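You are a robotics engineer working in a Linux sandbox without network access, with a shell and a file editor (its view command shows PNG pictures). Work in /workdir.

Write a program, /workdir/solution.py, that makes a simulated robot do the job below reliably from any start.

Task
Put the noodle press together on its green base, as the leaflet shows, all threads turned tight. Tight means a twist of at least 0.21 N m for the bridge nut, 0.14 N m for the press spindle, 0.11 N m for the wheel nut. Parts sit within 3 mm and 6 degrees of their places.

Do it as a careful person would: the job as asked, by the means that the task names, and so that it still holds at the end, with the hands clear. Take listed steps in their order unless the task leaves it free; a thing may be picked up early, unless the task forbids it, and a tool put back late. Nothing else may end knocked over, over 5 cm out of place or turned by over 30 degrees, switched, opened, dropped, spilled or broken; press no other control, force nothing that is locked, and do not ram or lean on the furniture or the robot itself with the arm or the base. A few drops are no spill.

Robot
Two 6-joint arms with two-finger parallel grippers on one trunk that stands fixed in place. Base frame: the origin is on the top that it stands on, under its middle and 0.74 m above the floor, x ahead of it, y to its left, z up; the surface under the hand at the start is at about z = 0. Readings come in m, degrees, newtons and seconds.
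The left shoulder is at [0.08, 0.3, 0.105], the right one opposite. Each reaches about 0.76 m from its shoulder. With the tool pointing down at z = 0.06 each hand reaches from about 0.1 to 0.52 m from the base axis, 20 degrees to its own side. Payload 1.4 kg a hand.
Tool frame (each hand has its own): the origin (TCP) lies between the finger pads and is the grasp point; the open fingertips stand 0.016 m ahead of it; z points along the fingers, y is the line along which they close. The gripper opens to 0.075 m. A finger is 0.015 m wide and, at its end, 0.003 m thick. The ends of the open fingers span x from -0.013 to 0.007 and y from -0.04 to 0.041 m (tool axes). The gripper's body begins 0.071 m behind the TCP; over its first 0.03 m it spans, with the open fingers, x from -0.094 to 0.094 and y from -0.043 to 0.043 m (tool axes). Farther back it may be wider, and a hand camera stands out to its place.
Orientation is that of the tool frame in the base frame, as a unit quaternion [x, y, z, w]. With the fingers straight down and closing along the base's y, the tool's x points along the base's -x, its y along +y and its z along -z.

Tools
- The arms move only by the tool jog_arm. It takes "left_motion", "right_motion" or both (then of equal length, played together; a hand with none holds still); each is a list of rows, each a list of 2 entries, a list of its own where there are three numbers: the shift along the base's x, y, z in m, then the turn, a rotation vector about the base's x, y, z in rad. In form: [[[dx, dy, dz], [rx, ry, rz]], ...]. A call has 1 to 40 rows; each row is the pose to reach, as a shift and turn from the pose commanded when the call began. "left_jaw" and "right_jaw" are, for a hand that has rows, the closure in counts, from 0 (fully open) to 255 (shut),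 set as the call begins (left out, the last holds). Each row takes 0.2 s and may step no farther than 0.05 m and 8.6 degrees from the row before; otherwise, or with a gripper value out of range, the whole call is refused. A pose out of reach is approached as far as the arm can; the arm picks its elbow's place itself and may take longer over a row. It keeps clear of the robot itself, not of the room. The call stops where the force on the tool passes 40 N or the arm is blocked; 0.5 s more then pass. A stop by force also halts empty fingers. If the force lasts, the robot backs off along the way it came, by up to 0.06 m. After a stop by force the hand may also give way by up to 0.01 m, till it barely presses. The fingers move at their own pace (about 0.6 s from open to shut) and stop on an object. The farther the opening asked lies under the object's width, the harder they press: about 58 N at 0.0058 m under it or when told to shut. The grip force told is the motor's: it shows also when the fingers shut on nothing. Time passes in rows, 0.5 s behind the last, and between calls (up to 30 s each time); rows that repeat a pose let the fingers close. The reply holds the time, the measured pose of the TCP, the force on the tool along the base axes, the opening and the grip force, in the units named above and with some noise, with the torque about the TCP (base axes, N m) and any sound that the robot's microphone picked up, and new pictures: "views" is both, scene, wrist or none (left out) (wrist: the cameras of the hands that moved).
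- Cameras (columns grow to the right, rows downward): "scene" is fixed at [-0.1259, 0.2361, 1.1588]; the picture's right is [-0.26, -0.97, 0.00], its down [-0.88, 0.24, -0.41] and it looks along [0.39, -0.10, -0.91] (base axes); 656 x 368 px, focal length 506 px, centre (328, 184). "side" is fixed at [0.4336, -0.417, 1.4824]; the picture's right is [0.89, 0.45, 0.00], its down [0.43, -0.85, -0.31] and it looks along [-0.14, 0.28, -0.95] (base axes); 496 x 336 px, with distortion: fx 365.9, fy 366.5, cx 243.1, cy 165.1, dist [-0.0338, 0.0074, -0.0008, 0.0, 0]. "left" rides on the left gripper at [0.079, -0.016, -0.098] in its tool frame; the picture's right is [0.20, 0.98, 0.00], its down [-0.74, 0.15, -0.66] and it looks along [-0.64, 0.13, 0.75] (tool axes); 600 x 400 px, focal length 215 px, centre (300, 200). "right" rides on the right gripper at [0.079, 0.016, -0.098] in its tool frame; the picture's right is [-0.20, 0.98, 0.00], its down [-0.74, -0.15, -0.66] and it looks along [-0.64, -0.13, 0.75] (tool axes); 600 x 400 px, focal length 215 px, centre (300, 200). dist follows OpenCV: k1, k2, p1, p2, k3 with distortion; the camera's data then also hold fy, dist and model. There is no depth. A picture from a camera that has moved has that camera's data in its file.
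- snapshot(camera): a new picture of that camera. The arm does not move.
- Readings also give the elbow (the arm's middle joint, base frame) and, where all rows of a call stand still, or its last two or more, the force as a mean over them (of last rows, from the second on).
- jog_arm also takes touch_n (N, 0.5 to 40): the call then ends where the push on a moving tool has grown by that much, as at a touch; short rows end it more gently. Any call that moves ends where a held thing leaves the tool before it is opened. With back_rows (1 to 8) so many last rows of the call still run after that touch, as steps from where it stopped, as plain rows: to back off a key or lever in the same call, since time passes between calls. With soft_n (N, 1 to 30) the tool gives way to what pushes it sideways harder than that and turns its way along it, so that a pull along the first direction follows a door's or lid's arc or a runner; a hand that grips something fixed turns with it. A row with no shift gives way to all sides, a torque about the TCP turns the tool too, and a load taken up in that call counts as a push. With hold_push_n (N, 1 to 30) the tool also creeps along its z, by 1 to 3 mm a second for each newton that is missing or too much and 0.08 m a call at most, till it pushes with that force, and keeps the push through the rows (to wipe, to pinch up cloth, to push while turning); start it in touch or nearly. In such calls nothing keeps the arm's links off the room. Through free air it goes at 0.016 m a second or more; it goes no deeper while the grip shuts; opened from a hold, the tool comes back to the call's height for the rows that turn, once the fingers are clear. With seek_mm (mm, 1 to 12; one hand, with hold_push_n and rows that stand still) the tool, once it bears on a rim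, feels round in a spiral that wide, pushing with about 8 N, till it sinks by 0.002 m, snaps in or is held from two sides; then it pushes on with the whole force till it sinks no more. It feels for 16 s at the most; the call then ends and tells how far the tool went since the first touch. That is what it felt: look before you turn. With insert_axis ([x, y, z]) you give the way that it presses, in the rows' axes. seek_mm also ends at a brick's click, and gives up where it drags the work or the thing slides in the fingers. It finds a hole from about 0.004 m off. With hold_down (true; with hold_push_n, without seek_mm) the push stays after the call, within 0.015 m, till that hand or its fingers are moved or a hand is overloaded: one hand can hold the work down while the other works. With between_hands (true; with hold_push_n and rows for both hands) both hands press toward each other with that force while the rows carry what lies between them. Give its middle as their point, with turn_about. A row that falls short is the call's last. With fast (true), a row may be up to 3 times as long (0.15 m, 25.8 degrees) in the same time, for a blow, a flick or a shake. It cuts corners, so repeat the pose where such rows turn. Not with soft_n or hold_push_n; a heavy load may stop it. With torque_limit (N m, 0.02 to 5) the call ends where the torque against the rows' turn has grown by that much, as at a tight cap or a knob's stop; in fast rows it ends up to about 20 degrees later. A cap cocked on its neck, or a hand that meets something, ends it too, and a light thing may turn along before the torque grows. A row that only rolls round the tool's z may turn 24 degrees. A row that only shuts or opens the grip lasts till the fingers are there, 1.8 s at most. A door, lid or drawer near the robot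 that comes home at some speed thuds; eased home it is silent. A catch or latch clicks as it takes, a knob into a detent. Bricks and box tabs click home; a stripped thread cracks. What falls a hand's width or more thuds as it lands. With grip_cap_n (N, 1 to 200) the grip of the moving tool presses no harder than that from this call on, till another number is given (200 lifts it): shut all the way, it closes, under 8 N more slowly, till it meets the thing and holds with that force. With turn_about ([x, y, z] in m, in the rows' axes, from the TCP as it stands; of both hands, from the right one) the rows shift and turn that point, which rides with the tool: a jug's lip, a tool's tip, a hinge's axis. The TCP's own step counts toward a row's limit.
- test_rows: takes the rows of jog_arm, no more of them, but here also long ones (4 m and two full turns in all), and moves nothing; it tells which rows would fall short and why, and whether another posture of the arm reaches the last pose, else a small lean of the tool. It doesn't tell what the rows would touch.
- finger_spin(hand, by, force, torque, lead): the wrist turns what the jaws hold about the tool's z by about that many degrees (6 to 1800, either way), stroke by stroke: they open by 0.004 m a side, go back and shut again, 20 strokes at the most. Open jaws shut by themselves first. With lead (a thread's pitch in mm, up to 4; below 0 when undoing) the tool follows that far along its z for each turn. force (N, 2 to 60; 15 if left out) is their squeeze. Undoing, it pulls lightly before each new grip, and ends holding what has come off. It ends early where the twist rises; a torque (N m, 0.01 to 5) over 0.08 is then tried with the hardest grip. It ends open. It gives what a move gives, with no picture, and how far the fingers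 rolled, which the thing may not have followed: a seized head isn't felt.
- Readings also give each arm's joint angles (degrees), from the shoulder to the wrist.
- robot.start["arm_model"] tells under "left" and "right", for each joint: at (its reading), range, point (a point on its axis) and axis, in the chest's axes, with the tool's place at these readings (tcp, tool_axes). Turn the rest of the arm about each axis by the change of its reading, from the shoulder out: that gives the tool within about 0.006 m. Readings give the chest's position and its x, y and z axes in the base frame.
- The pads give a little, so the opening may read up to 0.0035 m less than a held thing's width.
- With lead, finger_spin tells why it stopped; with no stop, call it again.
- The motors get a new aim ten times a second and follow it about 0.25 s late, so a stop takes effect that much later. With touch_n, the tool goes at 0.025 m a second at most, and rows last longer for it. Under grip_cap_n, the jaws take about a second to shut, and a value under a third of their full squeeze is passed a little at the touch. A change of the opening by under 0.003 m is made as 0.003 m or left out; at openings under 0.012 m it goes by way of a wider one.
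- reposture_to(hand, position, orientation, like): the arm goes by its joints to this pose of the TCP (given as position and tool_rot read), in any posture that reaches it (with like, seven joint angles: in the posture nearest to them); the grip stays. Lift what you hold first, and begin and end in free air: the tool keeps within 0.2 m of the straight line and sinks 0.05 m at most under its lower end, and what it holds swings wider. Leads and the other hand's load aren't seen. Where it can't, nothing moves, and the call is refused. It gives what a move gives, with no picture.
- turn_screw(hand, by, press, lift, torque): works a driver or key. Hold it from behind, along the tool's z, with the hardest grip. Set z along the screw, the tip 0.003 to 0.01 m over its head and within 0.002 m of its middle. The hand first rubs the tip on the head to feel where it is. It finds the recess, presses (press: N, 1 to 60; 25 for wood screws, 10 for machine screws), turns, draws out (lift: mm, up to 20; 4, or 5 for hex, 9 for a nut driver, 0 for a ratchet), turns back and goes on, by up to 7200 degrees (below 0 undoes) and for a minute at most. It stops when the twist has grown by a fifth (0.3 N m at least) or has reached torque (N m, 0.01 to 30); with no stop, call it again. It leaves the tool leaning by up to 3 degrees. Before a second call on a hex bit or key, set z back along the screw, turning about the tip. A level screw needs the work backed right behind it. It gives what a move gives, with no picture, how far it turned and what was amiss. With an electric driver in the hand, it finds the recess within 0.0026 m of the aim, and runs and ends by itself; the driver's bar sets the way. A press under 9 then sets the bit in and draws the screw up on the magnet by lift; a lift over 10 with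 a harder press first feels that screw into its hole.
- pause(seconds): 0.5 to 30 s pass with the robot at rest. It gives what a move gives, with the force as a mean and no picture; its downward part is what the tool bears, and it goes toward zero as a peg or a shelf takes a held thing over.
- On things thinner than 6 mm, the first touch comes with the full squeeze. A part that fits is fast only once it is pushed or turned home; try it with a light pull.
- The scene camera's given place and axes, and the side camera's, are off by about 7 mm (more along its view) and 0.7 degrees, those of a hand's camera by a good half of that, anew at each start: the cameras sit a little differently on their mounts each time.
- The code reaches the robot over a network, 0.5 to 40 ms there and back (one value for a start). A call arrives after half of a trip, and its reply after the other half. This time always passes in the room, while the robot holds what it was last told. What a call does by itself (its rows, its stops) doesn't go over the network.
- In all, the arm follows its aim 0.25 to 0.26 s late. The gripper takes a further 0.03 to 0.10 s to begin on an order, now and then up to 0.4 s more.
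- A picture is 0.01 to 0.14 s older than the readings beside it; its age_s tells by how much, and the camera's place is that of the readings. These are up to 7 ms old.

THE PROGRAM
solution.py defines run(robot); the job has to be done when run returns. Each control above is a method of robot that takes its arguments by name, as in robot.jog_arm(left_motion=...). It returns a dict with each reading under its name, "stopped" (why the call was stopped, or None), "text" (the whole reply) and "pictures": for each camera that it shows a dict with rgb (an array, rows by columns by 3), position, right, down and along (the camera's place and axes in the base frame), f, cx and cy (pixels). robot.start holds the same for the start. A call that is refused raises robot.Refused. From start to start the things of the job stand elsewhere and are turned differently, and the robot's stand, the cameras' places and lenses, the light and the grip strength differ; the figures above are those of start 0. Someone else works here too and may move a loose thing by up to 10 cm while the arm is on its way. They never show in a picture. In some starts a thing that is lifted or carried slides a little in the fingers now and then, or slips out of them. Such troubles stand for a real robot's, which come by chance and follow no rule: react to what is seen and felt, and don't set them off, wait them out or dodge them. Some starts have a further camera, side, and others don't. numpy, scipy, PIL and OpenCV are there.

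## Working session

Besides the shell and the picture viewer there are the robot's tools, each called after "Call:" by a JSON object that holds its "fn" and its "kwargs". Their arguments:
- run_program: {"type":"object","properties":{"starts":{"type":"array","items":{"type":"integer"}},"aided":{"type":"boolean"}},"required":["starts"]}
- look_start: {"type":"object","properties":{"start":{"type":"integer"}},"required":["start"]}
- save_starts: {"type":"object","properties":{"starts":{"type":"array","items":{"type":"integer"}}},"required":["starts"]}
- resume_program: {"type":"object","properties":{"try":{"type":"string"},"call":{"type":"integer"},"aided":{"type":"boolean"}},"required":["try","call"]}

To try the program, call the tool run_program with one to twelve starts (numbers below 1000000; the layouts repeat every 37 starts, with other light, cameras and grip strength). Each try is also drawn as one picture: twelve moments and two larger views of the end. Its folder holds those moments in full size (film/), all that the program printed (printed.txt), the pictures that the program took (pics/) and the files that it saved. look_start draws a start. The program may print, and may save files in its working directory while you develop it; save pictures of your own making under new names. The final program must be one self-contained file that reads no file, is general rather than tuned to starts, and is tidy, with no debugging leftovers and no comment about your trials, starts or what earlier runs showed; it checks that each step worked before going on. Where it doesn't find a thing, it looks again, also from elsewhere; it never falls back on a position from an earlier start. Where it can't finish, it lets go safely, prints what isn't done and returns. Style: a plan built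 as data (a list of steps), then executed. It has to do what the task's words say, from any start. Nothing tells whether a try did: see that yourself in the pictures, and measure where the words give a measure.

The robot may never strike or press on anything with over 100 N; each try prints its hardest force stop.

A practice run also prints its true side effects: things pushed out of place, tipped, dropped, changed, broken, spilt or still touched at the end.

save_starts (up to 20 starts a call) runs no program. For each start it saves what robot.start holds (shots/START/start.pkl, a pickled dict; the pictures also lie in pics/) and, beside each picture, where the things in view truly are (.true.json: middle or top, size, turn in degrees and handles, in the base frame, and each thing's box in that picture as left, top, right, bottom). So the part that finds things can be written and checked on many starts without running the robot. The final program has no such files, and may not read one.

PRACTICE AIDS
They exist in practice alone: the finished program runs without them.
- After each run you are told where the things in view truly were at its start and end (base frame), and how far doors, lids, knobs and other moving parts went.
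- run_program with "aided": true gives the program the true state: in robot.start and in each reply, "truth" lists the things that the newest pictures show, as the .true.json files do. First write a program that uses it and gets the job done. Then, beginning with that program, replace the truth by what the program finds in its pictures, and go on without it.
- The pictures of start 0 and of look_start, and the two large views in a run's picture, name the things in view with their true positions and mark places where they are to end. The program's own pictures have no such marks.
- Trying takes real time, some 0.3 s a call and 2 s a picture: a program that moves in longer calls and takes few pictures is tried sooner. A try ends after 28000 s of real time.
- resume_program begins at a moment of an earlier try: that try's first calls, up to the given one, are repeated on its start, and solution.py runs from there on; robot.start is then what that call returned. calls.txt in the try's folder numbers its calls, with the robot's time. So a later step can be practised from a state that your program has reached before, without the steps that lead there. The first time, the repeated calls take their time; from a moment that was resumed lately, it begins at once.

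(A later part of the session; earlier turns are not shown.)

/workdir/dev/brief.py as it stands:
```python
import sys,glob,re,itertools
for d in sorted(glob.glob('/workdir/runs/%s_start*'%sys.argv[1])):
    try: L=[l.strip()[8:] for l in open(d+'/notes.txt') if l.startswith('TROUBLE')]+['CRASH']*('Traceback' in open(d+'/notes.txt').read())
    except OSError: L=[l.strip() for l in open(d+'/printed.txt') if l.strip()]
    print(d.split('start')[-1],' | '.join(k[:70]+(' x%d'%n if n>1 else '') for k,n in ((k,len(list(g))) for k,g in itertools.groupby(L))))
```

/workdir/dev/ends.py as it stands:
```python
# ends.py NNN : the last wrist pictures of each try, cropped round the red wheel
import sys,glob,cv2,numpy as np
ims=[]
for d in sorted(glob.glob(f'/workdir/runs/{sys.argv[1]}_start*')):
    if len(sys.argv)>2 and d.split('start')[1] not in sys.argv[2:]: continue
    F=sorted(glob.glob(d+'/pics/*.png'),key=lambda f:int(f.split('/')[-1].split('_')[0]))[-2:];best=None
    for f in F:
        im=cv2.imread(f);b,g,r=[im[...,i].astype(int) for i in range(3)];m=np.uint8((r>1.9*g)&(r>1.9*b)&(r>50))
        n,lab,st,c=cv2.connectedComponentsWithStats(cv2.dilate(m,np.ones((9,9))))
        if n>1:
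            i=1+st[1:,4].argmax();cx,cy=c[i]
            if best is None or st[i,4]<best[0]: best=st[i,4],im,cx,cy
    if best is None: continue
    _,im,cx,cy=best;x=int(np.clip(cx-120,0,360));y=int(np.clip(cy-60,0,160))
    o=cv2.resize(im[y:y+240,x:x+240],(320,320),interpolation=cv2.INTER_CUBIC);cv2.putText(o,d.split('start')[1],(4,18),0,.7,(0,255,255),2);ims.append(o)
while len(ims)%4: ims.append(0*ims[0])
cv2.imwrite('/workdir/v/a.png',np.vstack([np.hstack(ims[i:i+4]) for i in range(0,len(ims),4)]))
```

Call:
{"fn": "run_program", "kwargs": {"starts": [147,157,158,159,160,161,162,163,164,165,179,182]}}

```text
start 147: the program ran to its end; ended at 2340 s after 955 calls; force stops 0; side effects: none; picture: runs/056_start147/film.png
truly, at the start (base frame, m): drip pan middle [0.166, -0.093, 0.009], turned 98.0 degrees; noodle sieve middle [0.254, 0.061, 0.013], turned 95.0 degrees; barrel yoke middle [0.405, 0.028, 0.008], turned 65.0 degrees; noodle die middle [0.174, -0.392, 0.007], turned -88.0 degrees; dough barrel middle [0.368, -0.658, 0.03], turned 36.0 degrees; wooden plunger middle [0.404, -0.746, 0.04], turned -107.0 degrees; thrust pad middle [0.335, -0.442, 0.009], turned 83.0 degrees; press bridge middle [0.55, -0.062, 0.012], turned 81.0 degrees; short pillar middle [0.392, -0.571, 0.028], turned 93.0 degrees; tall pillar middle [0.573, -0.297, 0.05], turned -55.0 degrees; short pillar middle [0.154, -0.25, 0.028], turned -52.0 degrees; tall pillar middle [0.475, -0.378, 0.05], turned -78.0 degrees; hand wheel middle [0.469, 0.232, 0.006], turned 180.0 degrees; bridge nut middle [0.47, -0.285, 0.01], turned 117.0 degrees; bridge nut middle [0.113, -0.577, 0.01], turned 178.0 degrees; press spindle middle [0.524, -0.486, 0.013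], turned -34.0 degrees
truly, at the end (base frame, m): drip pan middle [0.361, -0.251, 0.027], turned -45.0 degrees; noodle sieve middle [0.36, -0.25, 0.034], turned 103.0 degrees; barrel yoke middle [0.36, -0.251, 0.081], turned 89.0 degrees; noodle die middle [0.36, -0.251, 0.09], turned 15.0 degrees; dough barrel middle [0.36, -0.25, 0.116], turned 96.0 degrees; wooden plunger middle [0.359, -0.25, 0.126], turned -52.0 degrees; thrust pad middle [0.359, -0.25, 0.167], turned 103.0 degrees; press bridge middle [0.36, -0.25, 0.195], turned 90.0 degrees; short pillar middle [0.36, -0.332, 0.045], turned 126.0 degrees; tall pillar middle [0.36, -0.332, 0.133], turned -78.0 degrees; short pillar middle [0.361, -0.169, 0.045], turned 25.0 degrees; tall pillar middle [0.361, -0.168, 0.133], turned -79.0 degrees; hand wheel middle [0.361, -0.249, 0.231], turned 170.0 degrees; bridge nut middle [0.36, -0.168, 0.207], turned 102.0 degrees; bridge nut middle [0.36, -0.332, 0.207], turned -105.0 degrees; press spindle middle [0.36, -0.25, 0.212], turned -125.0 degrees

start 157: the program ran to its end; ended at 2227 s after 909 calls; force stops 0; side effects: none; picture: runs/056_start157/film.png
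truly, at the start (base frame, m): drip pan middle [0.205, 0.116, 0.009], turned 153.0 degrees; noodle sieve middle [0.222, 0.314, 0.013], turned -69.0 degrees; barrel yoke middle [0.374, 0.292, 0.008], turned 94.0 degrees; noodle die middle [0.607, -0.348, 0.007], turned -127.0 degrees; dough barrel middle [0.238, -0.413, 0.03], turned 127.0 degrees; wooden plunger middle [0.345, -0.157, 0.04], turned 156.0 degrees; thrust pad middle [0.194, -0.184, 0.009], turned 30.0 degrees; press bridge middle [0.498, 0.379, 0.012], turned -97.0 degrees; short pillar middle [0.484, 0.016, 0.028], turned 180.0 degrees; tall pillar middle [0.466, -0.182, 0.05], turned -88.0 degrees; short pillar middle [0.167, -0.046, 0.028], turned -61.0 degrees; tall pillar middle [0.516, -0.207, 0.05], turned -84.0 degrees; hand wheel middle [0.337, 0.51, 0.006], turned -111.0 degrees; bridge nut middle [0.577, -0.177, 0.01], turned 55.0 degrees; bridge nut middle [0.242, -0.2, 0.01], turned 152.0 degrees; press spindle middle [0.318, -0.254, 0.013], turned 151.0 degrees
truly, at the end (base frame, m): drip pan middle [0.36, 0.0, 0.027], turned 133.0 degrees; noodle sieve middle [0.359, 0.0, 0.034], turned -74.0 degrees; barrel yoke middle [0.361, 0.0, 0.081], turned 90.0 degrees; noodle die middle [0.36, 0.0, 0.09], turned -108.0 degrees; dough barrel middle [0.36, 0.001, 0.116], turned -107.0 degrees; wooden plunger middle [0.36, 0.0, 0.126], turned 132.0 degrees; thrust pad middle [0.359, 0.001, 0.167], turned 40.0 degrees; press bridge middle [0.36, 0.0, 0.195], turned -90.0 degrees; short pillar middle [0.36, 0.081, 0.045], turned -140.0 degrees; tall pillar middle [0.361, 0.082, 0.133], turned -41.0 degrees; short pillar middle [0.361, -0.082, 0.045], turned -44.0 degrees; tall pillar middle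 [0.36, -0.082, 0.133], turned -64.0 degrees; hand wheel middle [0.359, 0.0, 0.231], turned -126.0 degrees; bridge nut middle [0.36, -0.082, 0.207], turned 95.0 degrees; bridge nut middle [0.36, 0.082, 0.207], turned -136.0 degrees; press spindle middle [0.36, 0.0, 0.212], turned -79.0 degrees

start 158: the program ran to its end; ended at 2788 s after 1223 calls; force stops 0; side effects: none; picture: runs/056_start158/film.png
truly, at the start (base frame, m): drip pan middle [0.199, 0.136, 0.009], turned 21.0 degrees; noodle sieve middle [0.227, 0.311, 0.013], turned 2.0 degrees; barrel yoke middle [0.379, 0.204, 0.008], turned 63.0 degrees; noodle die middle [0.081, -0.157, 0.007], turned -167.0 degrees; dough barrel middle [0.557, -0.403, 0.03], turned 117.0 degrees; wooden plunger middle [0.494, -0.164, 0.04], turned 88.0 degrees; thrust pad middle [0.375, -0.473, 0.009], turned 9.0 degrees; press bridge middle [0.542, 0.339, 0.012], turned 58.0 degrees; short pillar middle [0.23, -0.54, 0.028], turned -17.0 degrees; tall pillar middle [0.433, -0.246, 0.05], turned -79.0 degrees; short pillar middle [0.513, 0.037, 0.028], turned -19.0 degrees; tall pillar middle [0.332, -0.205, 0.05], turned -97.0 degrees; hand wheel middle [0.157, 0.436, 0.006], turned -169.0 degrees; bridge nut middle [0.367, -0.364, 0.01], turned -52.0 degrees; bridge nut middle [0.342, -0.426, 0.01], turned -100.0 degrees; press spindle middle [0.521, -0.084, 0.013], turned -159.0 degrees
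truly, at the end (base frame, m): drip pan middle [0.36, -0.05, 0.027], turned -1.0 degrees; noodle sieve middle [0.36, -0.051, 0.034], turned -3.0 degrees; barrel yoke middle [0.361, -0.051, 0.081], turned 90.0 degrees; noodle die middle [0.361, -0.05, 0.09], turned 156.0 degrees; dough barrel middle [0.36, -0.049, 0.116], turned 127.0 degrees; wooden plunger middle [0.36, -0.05, 0.126], turned 85.0 degrees; thrust pad middle [0.36, -0.05, 0.167], turned 75.0 degrees; press bridge middle [0.36, -0.049, 0.195], turned 90.0 degrees; short pillar middle [0.361, -0.132, 0.045], turned 73.0 degrees; tall pillar middle [0.36, -0.132, 0.133], turned -59.0 degrees; short pillar middle [0.36, 0.031, 0.045], turned -19.0 degrees; tall pillar middle [0.36, 0.032, 0.133], turned -89.0 degrees; hand wheel middle [0.36, -0.05, 0.231], turned 120.0 degrees; bridge nut middle [0.36, 0.032, 0.207], turned 37.0 degrees; bridge nut middle [0.36, -0.132, 0.207], turned -7.0 degrees; press spindle middle [0.36, -0.049, 0.212], turned -11.0 degrees

start 159: the program ran to its end; ended at 2212 s after 886 calls; force stops 0; side effects: none; picture: runs/056_start159/film.png
truly, at the start (base frame, m): drip pan middle [0.259, 0.225, 0.009], turned 31.0 degrees; noodle sieve middle [0.196, 0.056, 0.013], turned 67.0 degrees; barrel yoke middle [0.455, 0.24, 0.008], turned -105.0 degrees; noodle die middle [0.182, -0.225, 0.007], turned 133.0 degrees; dough barrel middle [0.187, -0.121, 0.03], turned 131.0 degrees; wooden plunger middle [0.178, -0.401, 0.04], turned 158.0 degrees; thrust pad middle [0.448, -0.146, 0.009], turned -163.0 degrees; press bridge middle [0.194, 0.498, 0.012], turned 159.0 degrees; short pillar middle [0.495, 0.003, 0.028], turned -146.0 degrees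; tall pillar middle [0.517, -0.111, 0.05], turned -97.0 degrees; short pillar middle [0.239, -0.402, 0.028], turned -121.0 degrees; tall pillar middle [0.4, -0.234, 0.05], turned -98.0 degrees; hand wheel middle [0.369, 0.496, 0.006], turned 36.0 degrees; bridge nut middle [0.353, -0.186, 0.01], turned 68.0 degrees; bridge nut middle [0.296, -0.36, 0.01], turned 123.0 degrees; press spindle middle [0.606, -0.218, 0.013], turned 133.0 degrees
truly, at the end (base frame, m): drip pan middle [0.36, 0.0, 0.027], turned 14.0 degrees; noodle sieve middle [0.361, 0.0, 0.034], turned 78.0 degrees; barrel yoke middle [0.36, -0.001, 0.081], turned -90.0 degrees; noodle die middle [0.36, 0.0, 0.09], turned 153.0 degrees; dough barrel middle [0.36, 0.001, 0.116], turned -171.0 degrees; wooden plunger middle [0.361, 0.001, 0.126], turned -64.0 degrees; thrust pad middle [0.36, 0.0, 0.167], turned -133.0 degrees; press bridge middle [0.36, 0.001, 0.195], turned -90.0 degrees; short pillar middle [0.361, 0.082, 0.045], turned -87.0 degrees; tall pillar middle [0.361, 0.082, 0.133], turned -90.0 degrees; tall pillar middle [0.36, -0.081, 0.133], turned -78.0 degrees; hand wheel middle [0.359, 0.001, 0.231], turned -37.0 degrees; bridge nut middle [0.36, 0.082, 0.207], turned 96.0 degrees; bridge nut middle [0.36, -0.082, 0.207], turned -137.0 degrees; wheel nut middle [0.36, 0.001, 0.245], turned -85.0 degrees; spindle holder middle [0.46, -0.32, 0.018], turned -90.0 degrees

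start 160: the program ran to its end; ended at 2616 s after 1088 calls; force stops 0; side effects: none; picture: runs/056_start160/film.png
truly, at the start (base frame, m): drip pan middle [0.167, 0.419, 0.009], turned 119.0 degrees; noodle sieve middle [0.097, 0.576, 0.013], turned -24.0 degrees; barrel yoke middle [0.394, 0.511, 0.008], turned -101.0 degrees; noodle die middle [0.442, -0.259, 0.007], turned 105.0 degrees; dough barrel middle [0.203, 0.295, 0.03], turned 118.0 degrees; wooden plunger middle [0.591, -0.062, 0.04], turned 40.0 degrees; thrust pad middle [0.236, 0.211, 0.009], turned 113.0 degrees; press bridge middle [0.594, 0.56, 0.012], turned -166.0 degrees; short pillar middle [0.471, 0.248, 0.028], turned 108.0 degrees; tall pillar middle [0.437, 0.069, 0.05], turned -94.0 degrees; short pillar middle [0.39, -0.041, 0.028], turned 97.0 degrees; tall pillar middle [0.393, 0.062, 0.05], turned -78.0 degrees; hand wheel middle [0.432, 0.707, 0.006], turned -152.0 degrees; bridge nut middle [0.285, -0.027, 0.01], turned 67.0 degrees; bridge nut middle [0.175, 0.05, 0.01], turned 154.0 degrees; press spindle middle [0.262, -0.209, 0.013], turned -86.0 degrees
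truly, at the end (base frame, m): drip pan middle [0.36, 0.25, 0.027], turned 115.0 degrees; noodle sieve middle [0.36, 0.251, 0.034], turned -140.0 degrees; barrel yoke middle [0.361, 0.25, 0.081], turned 90.0 degrees; noodle die middle [0.36, 0.251, 0.09], turned 156.0 degrees; dough barrel middle [0.361, 0.25, 0.116], turned 78.0 degrees; wooden plunger middle [0.361, 0.25, 0.126], turned 67.0 degrees; thrust pad middle [0.36, 0.25, 0.167], turned 74.0 degrees; press bridge middle [0.359, 0.249, 0.195], turned 90.0 degrees; tall pillar middle [0.36, 0.168, 0.133], turned -105.0 degrees; short pillar middle [0.36, 0.168, 0.045], turned 118.0 degrees; tall pillar middle [0.361, 0.332, 0.133], turned -72.0 degrees; hand wheel middle [0.359, 0.249, 0.231], turned -144.0 degrees; bridge nut middle [0.36, 0.168, 0.207], turned 136.0 degrees; bridge nut middle [0.36, 0.332, 0.207], turned -67.0 degrees; press spindle middle [0.359, 0.249, 0.212], turned -86.0 degrees; wheel nut middle [0.359, 0.249, 0.245], turned 164.0 degrees

start 161: the program ran to its end; ended at 2274 s after 930 calls; force stops 0; side effects: none; picture: runs/056_start161/film.png
truly, at the start (base frame, m): drip pan middle [0.181, 0.128, 0.009], turned -157.0 degrees; noodle sieve middle [0.265, 0.302, 0.013], turned 124.0 degrees; barrel yoke middle [0.427, 0.214, 0.008], turned -60.0 degrees; noodle die middle [0.371, -0.409, 0.007], turned -124.0 degrees; dough barrel middle [0.228, -0.107, 0.03], turned -4.0 degrees; wooden plunger middle [0.405, -0.502, 0.04], turned 35.0 degrees; thrust pad middle [0.135, -0.201, 0.009], turned -75.0 degrees; press bridge middle [0.543, 0.305, 0.012], turned 86.0 degrees; short pillar middle [0.249, -0.027, 0.028], turned -105.0 degrees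; tall pillar middle [0.397, -0.27, 0.05], turned -104.0 degrees; short pillar middle [0.483, -0.011, 0.028], turned -167.0 degrees; tall pillar middle [0.356, -0.217, 0.05], turned -57.0 degrees; hand wheel middle [0.295, 0.465, 0.006], turned -174.0 degrees; bridge nut middle [0.279, -0.494, 0.01], turned -143.0 degrees; bridge nut middle [0.29, -0.43, 0.01], turned 81.0 degrees; press spindle middle [0.267, -0.275, 0.013], turned -37.0 degrees
truly, at the end (base frame, m): drip pan middle [0.359, -0.05, 0.027], turned 177.0 degrees; noodle sieve middle [0.359, -0.05, 0.034], turned 43.0 degrees; barrel yoke middle [0.36, -0.051, 0.081], turned -90.0 degrees; noodle die middle [0.359, -0.05, 0.09], turned -93.0 degrees; dough barrel middle [0.359, -0.05, 0.116], turned -2.0 degrees; wooden plunger middle [0.36, -0.05, 0.126], turned 92.0 degrees; thrust pad middle [0.361, -0.05, 0.167], turned -3.0 degrees; press bridge middle [0.36, -0.05, 0.195], turned 90.0 degrees; short pillar middle [0.361, 0.032, 0.045], turned -114.0 degrees; tall pillar middle [0.36, -0.132, 0.133], turned -74.0 degrees; short pillar middle [0.361, -0.132, 0.045], turned -158.0 degrees; tall pillar middle [0.36, 0.032, 0.133], turned -27.0 degrees; hand wheel middle [0.359, -0.05, 0.231], turned 122.0 degrees; bridge nut middle [0.36, -0.132, 0.207], turned -35.0 degrees; bridge nut middle [0.36, 0.032, 0.207], turned -175.0 degrees; press spindle middle [0.36, -0.05, 0.212], turned -114.0 degrees

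start 162: the program ran to its end; ended at 2644 s after 1126 calls; force stops 0; side effects: none; picture: runs/056_start162/film.png
truly, at the start (base frame, m): drip pan middle [0.193, -0.058, 0.009], turned 24.0 degrees; noodle sieve middle [0.169, 0.143, 0.013], turned 39.0 degrees; barrel yoke middle [0.205, 0.334, 0.008], turned 78.0 degrees; noodle die middle [0.281, -0.199, 0.007], turned 29.0 degrees; dough barrel middle [0.508, -0.091, 0.03], turned -99.0 degrees; wooden plunger middle [0.211, -0.293, 0.04], turned 11.0 degrees; thrust pad middle [0.501, -0.256, 0.009], turned -124.0 degrees; press bridge middle [0.504, 0.121, 0.012], turned -89.0 degrees; short pillar middle [0.419, -0.417, 0.028], turned 135.0 degrees; tall pillar middle [0.394, -0.18, 0.05], turned -62.0 degrees; tall pillar middle [0.437, -0.259, 0.05], turned -53.0 degrees; hand wheel middle [0.378, 0.402, 0.006], turned 126.0 degrees; bridge nut middle [0.34, -0.377, 0.01], turned 41.0 degrees; bridge nut middle [0.505, -0.185, 0.01], turned -34.0 degrees; press spindle middle [0.591, -0.359, 0.013], turned -131.0 degrees; wheel nut middle [0.149, -0.195, 0.008], turned -35.0 degrees
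truly, at the end (base frame, m): drip pan middle [0.354, 0.005, 0.027], turned -5.0 degrees; noodle sieve middle [0.354, 0.004, 0.034], turned 4.0 degrees; barrel yoke middle [0.353, 0.007, 0.081], turned 85.0 degrees; noodle die middle [0.353, 0.007, 0.09], turned 74.0 degrees; dough barrel middle [0.354, 0.008, 0.116], turned 176.0 degrees; wooden plunger middle [0.354, 0.007, 0.126], turned 95.0 degrees; thrust pad middle [0.354, 0.007, 0.167], turned -170.0 degrees; press bridge middle [0.353, 0.005, 0.195], turned -95.0 degrees; short pillar middle [0.361, 0.088, 0.045], turned -151.0 degrees; tall pillar middle [0.361, 0.087, 0.133], turned -36.0 degrees; tall pillar middle [0.346, -0.076, 0.133], turned -20.0 degrees; hand wheel middle [0.353, 0.005, 0.231], turned 82.0 degrees; bridge nut middle [0.346, -0.076, 0.207], turned 147.0 degrees; bridge nut middle [0.361, 0.087, 0.207], turned 12.0 degrees; press spindle middle [0.353, 0.005, 0.212], turned -103.0 degrees; wheel nut middle [0.353, 0.005, 0.245], turned 60.0 degrees

start 163: the program ran to its end; ended at 2421 s after 1007 calls; force stops 0; side effects: none; picture: runs/056_start163/film.png
truly, at the start (base frame, m): drip pan middle [0.194, 0.154, 0.009], turned 9.0 degrees; noodle sieve middle [0.275, 0.393, 0.013], turned -61.0 degrees; barrel yoke middle [0.323, 0.212, 0.008], turned -89.0 degrees; noodle die middle [0.256, -0.24, 0.007], turned -140.0 degrees; dough barrel middle [0.188, -0.45, 0.03], turned 57.0 degrees; wooden plunger middle [0.166, -0.08, 0.04], turned 93.0 degrees; thrust pad middle [0.35, -0.488, 0.009], turned 84.0 degrees; press bridge middle [0.512, 0.004, 0.012], turned 79.0 degrees; short pillar middle [0.42, -0.21, 0.028], turned -152.0 degrees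; tall pillar middle [0.357, -0.21, 0.05], turned -65.0 degrees; short pillar middle [0.455, -0.269, 0.028], turned 43.0 degrees; tall pillar middle [0.402, -0.283, 0.05], turned -80.0 degrees; hand wheel middle [0.441, 0.395, 0.006], turned 9.0 degrees; bridge nut middle [0.387, -0.377, 0.01], turned -91.0 degrees; bridge nut middle [0.401, -0.486, 0.01], turned -158.0 degrees; press spindle middle [0.584, -0.344, 0.013], turned -137.0 degrees
truly, at the end (base frame, m): drip pan middle [0.36, -0.049, 0.027], turned -21.0 degrees; noodle sieve middle [0.36, -0.05, 0.034], turned -130.0 degrees; barrel yoke middle [0.361, -0.049, 0.081], turned -90.0 degrees; noodle die middle [0.361, -0.049, 0.09], turned 171.0 degrees; dough barrel middle [0.36, -0.048, 0.116], turned 80.0 degrees; wooden plunger middle [0.36, -0.048, 0.126], turned 46.0 degrees; thrust pad middle [0.36, -0.049, 0.167], turned 132.0 degrees; press bridge middle [0.36, -0.05, 0.195], turned 90.0 degrees; short pillar middle [0.36, 0.033, 0.045], turned -163.0 degrees; tall pillar middle [0.36, 0.032, 0.133], turned -60.0 degrees; short pillar middle [0.36, -0.132, 0.045], turned -7.0 degrees; tall pillar middle [0.36, -0.132, 0.133], turned -60.0 degrees; hand wheel middle [0.36, -0.05, 0.231], turned 4.0 degrees; bridge nut middle [0.36, 0.032, 0.207], turned 9.0 degrees; bridge nut middle [0.36, -0.132, 0.207], turned -66.0 degrees; press spindle middle [0.36, -0.05, 0.212], turned -68.0 degrees

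start 164: the program ran to its end; ended at 2290 s after 955 calls; force stops 0; side effects: none; picture: runs/056_start164/film.png
truly, at the start (base frame, m): drip pan middle [0.184, 0.071, 0.009], turned -152.0 degrees; noodle sieve middle [0.248, 0.283, 0.013], turned 138.0 degrees; barrel yoke middle [0.381, 0.177, 0.008], turned -85.0 degrees; noodle die middle [0.128, -0.209, 0.007], turned 106.0 degrees; dough barrel middle [0.195, -0.078, 0.03], turned -168.0 degrees; wooden plunger middle [0.374, -0.517, 0.04], turned 90.0 degrees; thrust pad middle [0.372, -0.577, 0.009], turned -144.0 degrees; press bridge middle [0.561, 0.214, 0.012], turned 23.0 degrees; short pillar middle [0.466, 0.111, 0.028], turned 58.0 degrees; tall pillar middle [0.371, -0.27, 0.05], turned -72.0 degrees; short pillar middle [0.275, -0.277, 0.028], turned -51.0 degrees; tall pillar middle [0.354, -0.318, 0.05], turned -105.0 degrees; hand wheel middle [0.397, 0.371, 0.006], turned 37.0 degrees; bridge nut middle [0.5, -0.182, 0.01], turned -117.0 degrees; bridge nut middle [0.225, -0.362, 0.01], turned -89.0 degrees; press spindle middle [0.207, -0.181, 0.013], turned -76.0 degrees
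truly, at the end (base frame, m): drip pan middle [0.361, -0.101, 0.027], turned 160.0 degrees; noodle sieve middle [0.36, -0.101, 0.034], turned 39.0 degrees; barrel yoke middle [0.36, -0.099, 0.081], turned -91.0 degrees; noodle die middle [0.361, -0.1, 0.09], turned 107.0 degrees; dough barrel middle [0.36, -0.1, 0.116], turned -168.0 degrees; wooden plunger middle [0.361, -0.1, 0.126], turned 144.0 degrees; thrust pad middle [0.36, -0.101, 0.167], turned -82.0 degrees; press bridge middle [0.36, -0.101, 0.195], turned -90.0 degrees; short pillar middle [0.36, -0.018, 0.045], turned 20.0 degrees; tall pillar middle [0.361, -0.018, 0.133], turned -12.0 degrees; short pillar middle [0.36, -0.181, 0.045], turned -23.0 degrees; tall pillar middle [0.36, -0.181, 0.133], turned -86.0 degrees; hand wheel middle [0.359, -0.101, 0.231], turned -11.0 degrees; bridge nut middle [0.36, -0.018, 0.207], turned -77.0 degrees; bridge nut middle [0.36, -0.182, 0.207], turned 40.0 degrees; press spindle middle [0.36, -0.101, 0.212], turned -84.0 degrees

start 165: the program ran to its end; ended at 2279 s after 951 calls; force stops 0; side effects: none; picture: runs/056_start165/film.png
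truly, at the start (base frame, m): drip pan middle [0.177, 0.097, 0.009], turned -24.0 degrees; noodle sieve middle [0.187, 0.288, 0.013], turned 70.0 degrees; barrel yoke middle [0.348, 0.393, 0.008], turned -83.0 degrees; noodle die middle [0.144, -0.212, 0.007], turned 66.0 degrees; dough barrel middle [0.282, -0.121, 0.03], turned -174.0 degrees; wooden plunger middle [0.126, -0.081, 0.04], turned -162.0 degrees; thrust pad middle [0.374, -0.259, 0.009], turned -143.0 degrees; press bridge middle [0.511, 0.53, 0.012], turned 106.0 degrees; short pillar middle [0.232, -0.211, 0.028], turned -62.0 degrees; tall pillar middle [0.354, -0.04, 0.05], turned -71.0 degrees; short pillar middle [0.307, -0.342, 0.028], turned 3.0 degrees; tall pillar middle [0.565, 0.009, 0.05], turned -94.0 degrees; hand wheel middle [0.306, 0.639, 0.006], turned -174.0 degrees; bridge nut middle [0.228, -0.032, 0.01], turned 128.0 degrees; bridge nut middle [0.478, 0.15, 0.01], turned 69.0 degrees; press spindle middle [0.482, -0.264, 0.013], turned -11.0 degrees
truly, at the end (base frame, m): drip pan middle [0.361, 0.149, 0.027], turned -63.0 degrees; noodle sieve middle [0.361, 0.149, 0.034], turned 86.0 degrees; barrel yoke middle [0.361, 0.15, 0.081], turned -90.0 degrees; noodle die middle [0.36, 0.151, 0.09], turned 176.0 degrees; dough barrel middle [0.36, 0.15, 0.116], turned -126.0 degrees; wooden plunger middle [0.36, 0.15, 0.126], turned -65.0 degrees; thrust pad middle [0.359, 0.151, 0.167], turned -97.0 degrees; press bridge middle [0.36, 0.15, 0.195], turned 90.0 degrees; short pillar middle [0.361, 0.232, 0.045], turned 8.0 degrees; tall pillar middle [0.361, 0.232, 0.133], turned -48.0 degrees; short pillar middle [0.361, 0.068, 0.045], turned 23.0 degrees; tall pillar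 middle [0.36, 0.068, 0.133], turned -107.0 degrees; hand wheel middle [0.36, 0.15, 0.231], turned 141.0 degrees; bridge nut middle [0.36, 0.068, 0.207], turned -167.0 degrees; bridge nut middle [0.36, 0.232, 0.207], turned 176.0 degrees; press spindle middle [0.36, 0.15, 0.212], turned -37.0 degrees

start 179: the program ran to its end; ended at 2291 s after 945 calls; force stops 0; side effects: none; picture: runs/056_start179/film.png
truly, at the start (base frame, m): drip pan middle [0.335, 0.283, 0.009], turned -108.0 degrees; noodle sieve middle [0.452, 0.541, 0.013], turned 130.0 degrees; barrel yoke middle [0.663, 0.309, 0.008], turned -136.0 degrees; noodle die middle [0.125, 0.102, 0.007], turned -114.0 degrees; dough barrel middle [0.23, 0.001, 0.03], turned 73.0 degrees; wooden plunger middle [0.101, -0.098, 0.04], turned -106.0 degrees; thrust pad middle [0.433, -0.251, 0.009], turned -1.0 degrees; press bridge middle [0.732, 0.255, 0.012], turned 34.0 degrees; short pillar middle [0.553, 0.082, 0.028], turned 49.0 degrees; tall pillar middle [0.325, -0.027, 0.05], turned -107.0 degrees; short pillar middle [0.388, -0.188, 0.028], turned 4.0 degrees; tall pillar middle [0.294, -0.096, 0.05], turned -127.0 degrees; hand wheel middle [0.51, 0.37, 0.006], turned -121.0 degrees; bridge nut middle [0.29, 0.055, 0.01], turned -156.0 degrees; bridge nut middle [0.15, -0.293, 0.01], turned -72.0 degrees; press spindle middle [0.21, -0.199, 0.013], turned -36.0 degrees
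truly, at the end (base frame, m): drip pan middle [0.432, 0.133, 0.027], turned -69.0 degrees; noodle sieve middle [0.432, 0.133, 0.034], turned 123.0 degrees; barrel yoke middle [0.432, 0.134, 0.081], turned -135.0 degrees; noodle die middle [0.432, 0.133, 0.09], turned -80.0 degrees; dough barrel middle [0.432, 0.134, 0.116], turned 88.0 degrees; wooden plunger middle [0.432, 0.134, 0.126], turned -15.0 degrees; thrust pad middle [0.431, 0.134, 0.167], turned 23.0 degrees; press bridge middle [0.431, 0.133, 0.195], turned 45.0 degrees; short pillar middle [0.489, 0.193, 0.045], turned -6.0 degrees; tall pillar middle [0.49, 0.192, 0.133], turned -72.0 degrees; short pillar middle [0.374, 0.077, 0.045], turned 29.0 degrees; tall pillar middle [0.374, 0.076, 0.133], turned -103.0 degrees; hand wheel middle [0.431, 0.134, 0.231], turned -92.0 degrees; bridge nut middle [0.489, 0.192, 0.207], turned -79.0 degrees; bridge nut middle [0.373, 0.076, 0.207], turned 46.0 degrees; press spindle middle [0.431, 0.133, 0.212], turned -84.0 degrees

start 182: the program ran to its end; ended at 2473 s after 1076 calls; force stops 0; side effects: none; picture: runs/056_start182/film.png
truly, at the start (base frame, m): drip pan middle [0.197, 0.046, 0.009], turned -97.0 degrees; noodle sieve middle [0.267, 0.283, 0.013], turned 85.0 degrees; barrel yoke middle [0.399, 0.211, 0.008], turned 89.0 degrees; noodle die middle [0.291, -0.227, 0.007], turned -154.0 degrees; dough barrel middle [0.534, -0.519, 0.03], turned 56.0 degrees; wooden plunger middle [0.179, -0.295, 0.04], turned 178.0 degrees; thrust pad middle [0.387, -0.565, 0.009], turned -101.0 degrees; press bridge middle [0.557, 0.299, 0.012], turned 168.0 degrees; short pillar middle [0.226, -0.509, 0.028], turned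 148.0 degrees; tall pillar middle [0.514, -0.2, 0.05], turned -107.0 degrees; short pillar middle [0.443, -0.237, 0.028], turned 7.0 degrees; tall pillar middle [0.329, -0.354, 0.05], turned -124.0 degrees; hand wheel middle [0.542, 0.463, 0.006], turned 31.0 degrees; bridge nut middle [0.394, -0.387, 0.01], turned 23.0 degrees; bridge nut middle [0.238, -0.1, 0.01], turned -78.0 degrees; press spindle middle [0.498, -0.32, 0.013], turned 166.0 degrees
truly, at the end (base frame, m): drip pan middle [0.361, -0.05, 0.027], turned -128.0 degrees; noodle sieve middle [0.362, -0.051, 0.034], turned 72.0 degrees; barrel yoke middle [0.361, -0.05, 0.081], turned 90.0 degrees; noodle die middle [0.36, -0.051, 0.09], turned -143.0 degrees; dough barrel middle [0.359, -0.05, 0.116], turned 76.0 degrees; wooden plunger middle [0.36, -0.05, 0.126], turned -121.0 degrees; thrust pad middle [0.36, -0.05, 0.167], turned -30.0 degrees; press bridge middle [0.36, -0.05, 0.195], turned 90.0 degrees; short pillar middle [0.36, -0.131, 0.045], turned -101.0 degrees; tall pillar middle [0.36, 0.032, 0.133], turned -66.0 degrees; short pillar middle [0.359, 0.032, 0.045], turned 27.0 degrees; tall pillar middle [0.36, -0.132, 0.133], turned -84.0 degrees; hand wheel middle [0.36, -0.05, 0.231], turned 15.0 degrees; bridge nut middle [0.36, -0.132, 0.207], turned 105.0 degrees; bridge nut middle [0.36, 0.032, 0.207], turned -29.0 degrees; press spindle middle [0.36, -0.05, 0.212], turned -45.0 degrees
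```

```bash
cd /workdir; export OMP_NUM_THREADS=1; python dev/brief.py 056; grep -c "leant" runs/056*/notes.txt | grep -v ":0"; grep -h "PLACED wheel nut\|^END" runs/056*/notes.txt | paste - - | cut -c1-100; python dev/ends.py 056; du -sh runs
```

```text
147 press spindle: it slipped out of the fingers | hand wheel: it slipped out of the fingers
157 bridge nut: it slipped out of the fingers | hand wheel: it doesn't go in
158 short pillar: it can't be set down as it is held | thrust pad: it slipped out of the fingers | thrust pad: no grip suits its place
159 press bridge: it isn't where it was
160 thrust pad: it slipped out of the fingers x2
161 hand wheel: it isn't where it was
162 barrel yoke: it isn't where it was | bridge nut: the base has shifted | bridge nut: it doesn't go in
163 wooden plunger: it doesn't go in | tall pillar: it slipped out of the fingers | press bridge: it slipped out of the fingers | hand wheel: it slipped out of the fingers | hand wheel: it isn't where it was
164 
165 noodle die: the fingers didn't get it
179 
182 wheel nut: the fingers didn't get it | wheel nut: the arm was stopped on its way
PLACED wheel nut [0.3 0.5 0.2] []	END
PLACED wheel nut [-0.1 -0.9  0.2] []	END
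PLACED wheel nut [0.  3.7 0. ] []	END
PLACED wheel nut [0.2 0.7 0.2] []	END
PLACED wheel nut [-0.8 -0.9  0. ] []	END
PLACED wheel nut [-0.9  3.4  0.6] []	END
PLACED wheel nut [ 0.2  0.4 -0.1] []	END
PLACED wheel nut [ 0.2  1.7 -0.2] []	END
PLACED wheel nut [0.7 3.9 0.3] []	END
PLACED wheel nut [-0.2 -0.1  0.1] []	END
PLACED wheel nut [-0.3 -0.4 -0.1] []	END
PLACED wheel nut [-0.6  2.7  0.4] []	END
5.2G	runs
```

View /workdir/v/a.png

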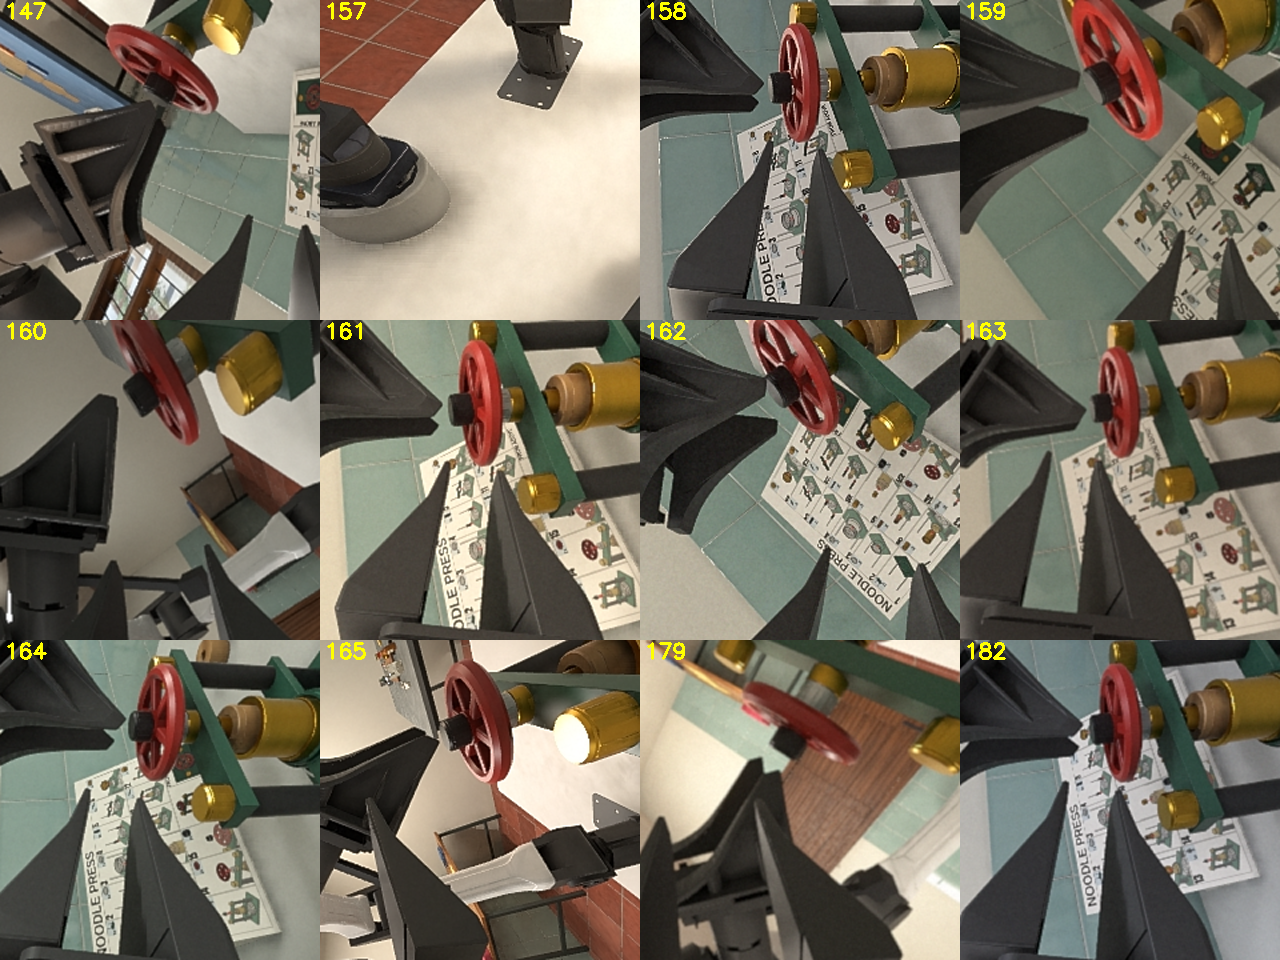

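```bash
cd /workdir; export OMP_NUM_THREADS=1; sed -n '/STEP 15/,$p' runs/056_start158/notes.txt | cut -c1-170; echo; sed -n '/STEP 12/,/STEP 14/p' runs/056_start162/notes.txt | cut -c1-200 | head -70; tail -8 runs/056_start157/notes.txt | cut -c1-150
```

```text
STEP 15 hand wheel
1065 choose left 25 [0.26 0.28]
1068 look l sup 0.86 base -1.00 [-0.6 -1.2  0.6 -0.   0.1 -0.6] ALT
1070 look l sup 0.94 base -1.00 [-0.2 -0.4  0.2 -0.   0.  -0.4] ALT
1075 look l sup 0.88 base -1.00 [-3.1  0.   0.6  0.5 -0.6  2.3] 
1075 STATE picked 8.9 t=2374
1078 look lr sup 0.83 base 0.59 [ 0.8 -0.1  1.  -0.3 -0.3 -0.3] 
1080 look lr sup 0.73 base 0.57 [ 0.4 -0.3  0.1 -1.8  0.3 -0.4] ALT
1089 look lr sup 0.90 base 0.54 [ 0.8 -0.   0.  -0.  -0.  -3.3] ALT
1092 choose right 42 
1095 look r sup 0.89 base -1.00 [-0.3 -0.2  0.   0.   0.  -0.4] ALT
1097 look r sup 0.93 base -1.00 [ 0.2  0.1  0.  -0.   0.   0.9] ALT
1104 look r sup 0.84 base -1.00 [-0.  -0.  -0.7 -0.4 -0.6 -0.7] 
1104 STATE picked 8.9 t=2418
1107 look lr sup 0.86 base -1.00 [ 0.5  0.1 -0.3 -0.2  1.3 -0.3] 
1109 look lr sup 0.89 base -1.00 [ 0.1 -0.  -0.3 -0.1  0.4 -0.3] 
1113 inserted [ 0.6 -0.2  9.8] 0 [1.4, -1.0, 1.0] -0.04 8.5 57.1
1117 keyed [-0.6  0.9  0.9] -16 [1.7, 0.6, 1.8] 0.0 8.5 56.9
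1118 look lr sup 0.88 base -1.00 [ 0.   0.6  0.2 -0.7  1.4  0.7] 
1122 look lr sup 0.81 base -1.00 [ 0.5 -0.2  0.8  0.2  0.5 -3.3] ALT
PLACED hand wheel [-0.5  1.1  0.7] []
1123 STATE done 15 t=2447
STEP 16 wheel nut
1125 choose right 42 
1128 look r sup 0.88 base -1.00 [-0.5  0.6  0.1 -0.1 -0.1  0. ] 
1130 look r sup 0.89 base -1.00 [ 0.1  0.6 -0.1 -0.2 -0.1  0. ] 
1135 look r sup 0.77 base -1.00 [ 0.3 -0.  -0.5 -0.   0.3  0. ] 
1135 STATE picked 22.6 t=2464
1138 look lr sup 0.71 base 0.75 [-0.7 -0.2  1.1 -0.1 -0.6  0. ] 
1140 look lr sup 0.72 base 0.76 [-0.1 -0.1  0.2  0.1 -0.4 -0.1] 
1144 inserted [-0.3  1.5  6. ] 0 [1.4, 0.5, 2.8] 0.05 22.6 57.2
1145 look lr sup 0.57 base 0.79 [-0.3  0.   0.3 -0.  -0.5 -0.1] 
1147 pulled [-0.6  1.5  7. ] -85 [2.5, 0.2, -1.6] 0.0 22.6 57.2
1151 look lr sup 0.76 base 0.74 [ 0.4 -0.   0.1 -0.1 -0.1  0. ] 
1152 !! right hand out of reach, approached as far as the arm can: row 3 (row 3: joint 4 at its end (1 is at the shoulder); short by 0.004 m and 0.0 degrees)
1152 STATE screw t=2496
1157 look lr sup 0.48 base 0.75 [-0.  -0.1 -0.3 -0.   0.1 -0. ] 
stroke right 46 95
1209 !! stopped in row 18 (right hand): the torque grew by the amount asked; the commanded pose is now the measured one
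1211 twist 0.27 26.4
1213 twist 0.39 33.4
1216 twist 0.31 32.1
1216 TIGHT 0 [0.7 2.6 1.5] -18 [1.4, 0.6, 0.2] 0.31 22.9 32.1
1220 look lr sup 0.80 base 0.78 [ 0.2  1.5  0.   0.2 -0.1 -0. ] 
PLACED wheel nut [0.  3.7 0. ] []
1221 STATE done 16 t=2780
END

STEP 12 bridge nut
483 choose right 46 
487 look r sup 0.98 base -1.00 [ 0.1 -0.2 -0.1  0.  -0.2  0. ] 
489 look r sup 0.81 base -1.00 [ 0.1 -0.2 -0.  -0.  -0.2  0. ] 
497 look r sup 1.00 base -1.00 [ 0.4 -0.   0.3  0.1  2.9  0.8] 
497 STATE picked 26.9 t=850
500 look lr sup 0.56 base 0.68 [ 0.1  0.   0.1 -0.3  0.7 -0.6] 
502 look lr sup 0.79 base 0.56 [ 0.   0.1 -0.  -0.3  0.5 -0.1] ALT
512 look lr sup 0.30 base 0.34 [ 0.5 -0.9 -0.5  1.3 -6.3 -1.2] ALT OTHERS [('hand wheel', [11.2, -15.1])]
BASE SOUGHT 16.5 [0.356 0.005]
515 WITHDRAWN True [32.1 47.4 38.2] 7 [-1.0, -0.8, -1.5] 0.0 26.8 57.3
TROUBLE bridge nut: the base has shifted
519 look lr sup 0.53 base 0.81 [ 1.   0.2 -3.   0.9 -2.8 -0.7]  OTHERS [('hand wheel', [-2.2, 6.6])]
521 look lr sup 0.34 base 0.91 [ 1.7  1.5 -0.8 -0.4  0.1  0.4] ALT
531 look lr sup 0.54 base 0.95 [-2.9 -1.6 -0.2  1.6 -6.8 -1.7] ALT
531 FEEL [14.] [ 2.   9.9 14. ] 2 [1.4, 4.1, 3.5] -0.03 26.7 57.3
534 !! right hand out of reach, approached as far as the arm can: row 5 (row 5: joint 4 at its end (1 is at the shoulder); short by 0.006 m and 2.0 degrees)
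535 !! right hand out of reach, approached as far as the arm can: row 3 (row 3: joint 4 at its end (1 is at the shoulder); short by 0.004 m and 1.0 degrees)
536 !! the right tool went since the first touch: [-0.0014, 0.0062, -0.0077]
539 FELT [-6.4] [ 8.7 25.1 -6.4] 0 [-1.7, 1.6, 2.4] -0.03 26.7 57.2
539 inserted [ 8.7 25.1 -6.4] 0 [-1.7, 1.6, 2.4] -0.03 26.7 57.2
540 look lr sup 0.72 base 0.93 [-2.7  0.1 -0.9  3.4 -7.1 -2.1] ALT
545 !! right hand out of reach, approached as far as the arm can: row 3 (row 3: joint 4 at its end (1 is at the shoulder); short by 0.004 m and 0.0 degrees)
546 !! right hand out of reach, approached as far as the arm can: row 3 (row 3: joint 4 at its end (1 is at the shoulder); short by 0.007 m and 0.0 degrees)
547 !! right hand out of reach, approached as far as the arm can: row 3 (row 3: joint 4 at its end (1 is at the shoulder); short by 0.005 m and 0.0 degrees)
548 !! right hand out of reach, approached as far as the arm can: row 3 (row 3: joint 4 at its end (1 is at the shoulder); short by 0.005 m and 0.0 degrees)
549 !! right hand out of reach, approached as far as the arm can: row 3 (row 3: joint 4 at its end (1 is at the shoulder); short by 0.005 m and 0.0 degrees)
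550 !! right hand out of reach, approached as far as the arm can: row 3 (row 3: joint 4 at its end (1 is at the shoulder); short by 0.005 m and 0.0 degrees)
550 WITHDRAWN True [ -1.3 -51.6  20.1] -3 [-0.2, 1.2, -1.5] 0.05 26.7 56.9
TROUBLE bridge nut: it doesn't go in
555 !! heard: thud
559 look lr sup -1.00 base 0.92 [ 0.1  0.3 -0.1 -0.   0.  -0. ] 
559 ON BASE False False [ 0.338  0.018 -0.   ] []
559 FIND
559 STATE find t=979
562 look l sup -1.00 base 0.82 [-0.  -0.1  0.   0.   0.  -0. ] 
565 look r sup -1.00 base 0.88 [-0. -0.  0. -0. -0. -0.] 
600 look rrrrrrllllllss sup -1.00 base 0.90 [ 0.  -0.1  0.   0.   0.   0. ] 
602 look l sup 0.98 base 0.83 [-0.2  0.3 -0.  -0.  -0.  -0.1] 
605 look l sup 0.90 base 0.73 [-0.1  0.3 -0.  -0.  -0.  -0.1] 
vote -0.0
vote -12.1
605 FOUND [0.131 0.082 0.014] [ 0.4  -0.92  0.  ] []
608 choose right -42 [ 0.22 -0.12]
612 look r sup 0.96 base -1.00 [-0.3 -0.4 -0.   0.   0.   1. ] 
614 look r sup 0.91 base -1.00 [-0.   0.2 -0.   0.   0.  -0.6] 
620 look r sup 0.91 base -1.00 [ 0.6  0.  -0.  -0.4  0.6 -0.4] 
620 STATE picked 27.1 t=1121
623 look lr sup 0.86 base 0.48 [-0.1 -0.4  0.5  0.5  0.9  0.6] 
625 look lr sup 0.91 base 0.53 [ 0.1 -0.   0.2  0.   0.5  0. ] 
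633 look lr sup 0.89 base 0.57 [  -6.7    4.7  -13.9    0.    -0.  -130.5] ALT
637 choose left 42 
641 look l sup 0.98 base 0.70 [-0.   0.6 -0.  -0.  -0.  -2.5] 
643 look l sup 0.95 base 0.55 [ 0.1  0.5  0.  -0.  -0.  -4.1] 
649 look l sup 0.84 base 0.66 [ 0.6  0.3 -0.6 -0.2 -0.3  0.4] 
649 STATE picked 26.9 t=1170
653 look lr sup 0.77 base 0.65 [-0.8  0.3  1.3 -0.6 -0.3 -0.5] 
655 look lr sup 0.74 base 0.90 [-0.   0.1 -0.1 -0.2  0.2  0.2] 
662 inserted [-0.3 -0.5  7.2] -1 [0.5, -2.3, 3.4] -0.02 26.9 57.0
663 look lr sup 0.73 base -1.00 [ 0.   0.2  0.2 -0.6  0.1  0.1] 
665 pulled [0.8 1.2 7.4] -112 [-2.1, -1.7, -4.2] -0.03 26.9 57.3
669 look lr sup 0.90 base 0.89 [-0.9 -0.2 -0.2 -0.1 -0.  -0. ] 
670 !! left hand out of reach, approached as far as the arm can: row 1 (row 1: joint 4 at its end (1 is at the shoulder); short by 0.004 m and 0.0 degrees)
670 STATE screw t=1206
677 look lr sup 0.89 base -1.00 [-0.3 -1.  -0.3  0.2 -0.3 -0.1] 
stroke left 42 110
724 !! stopped in row 16 (left hand): the torque grew by the amount asked; the commanded pose is now the measured one
727 twist 0.15 29.7
729 twist 0.32 35.5
731 twist 0.29 45.0
898 twist 0.26 27.8
900 twist 0.31 35.8
902 twist 0.29 36.5
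902 TIGHT 0 [ 2.6 -1.2  1. ] -18 [-0.4, -1.8, 1.4] 0.29 23.0 36.5
906 look lr sup 0.85 base 0.96 [-0.3 -0.6  0.2  0.1 -0.1  0. ] 
PLACED wheel nut [-0.1 -0.9  0.2] []
907 STATE done 16 t=2219
END
```

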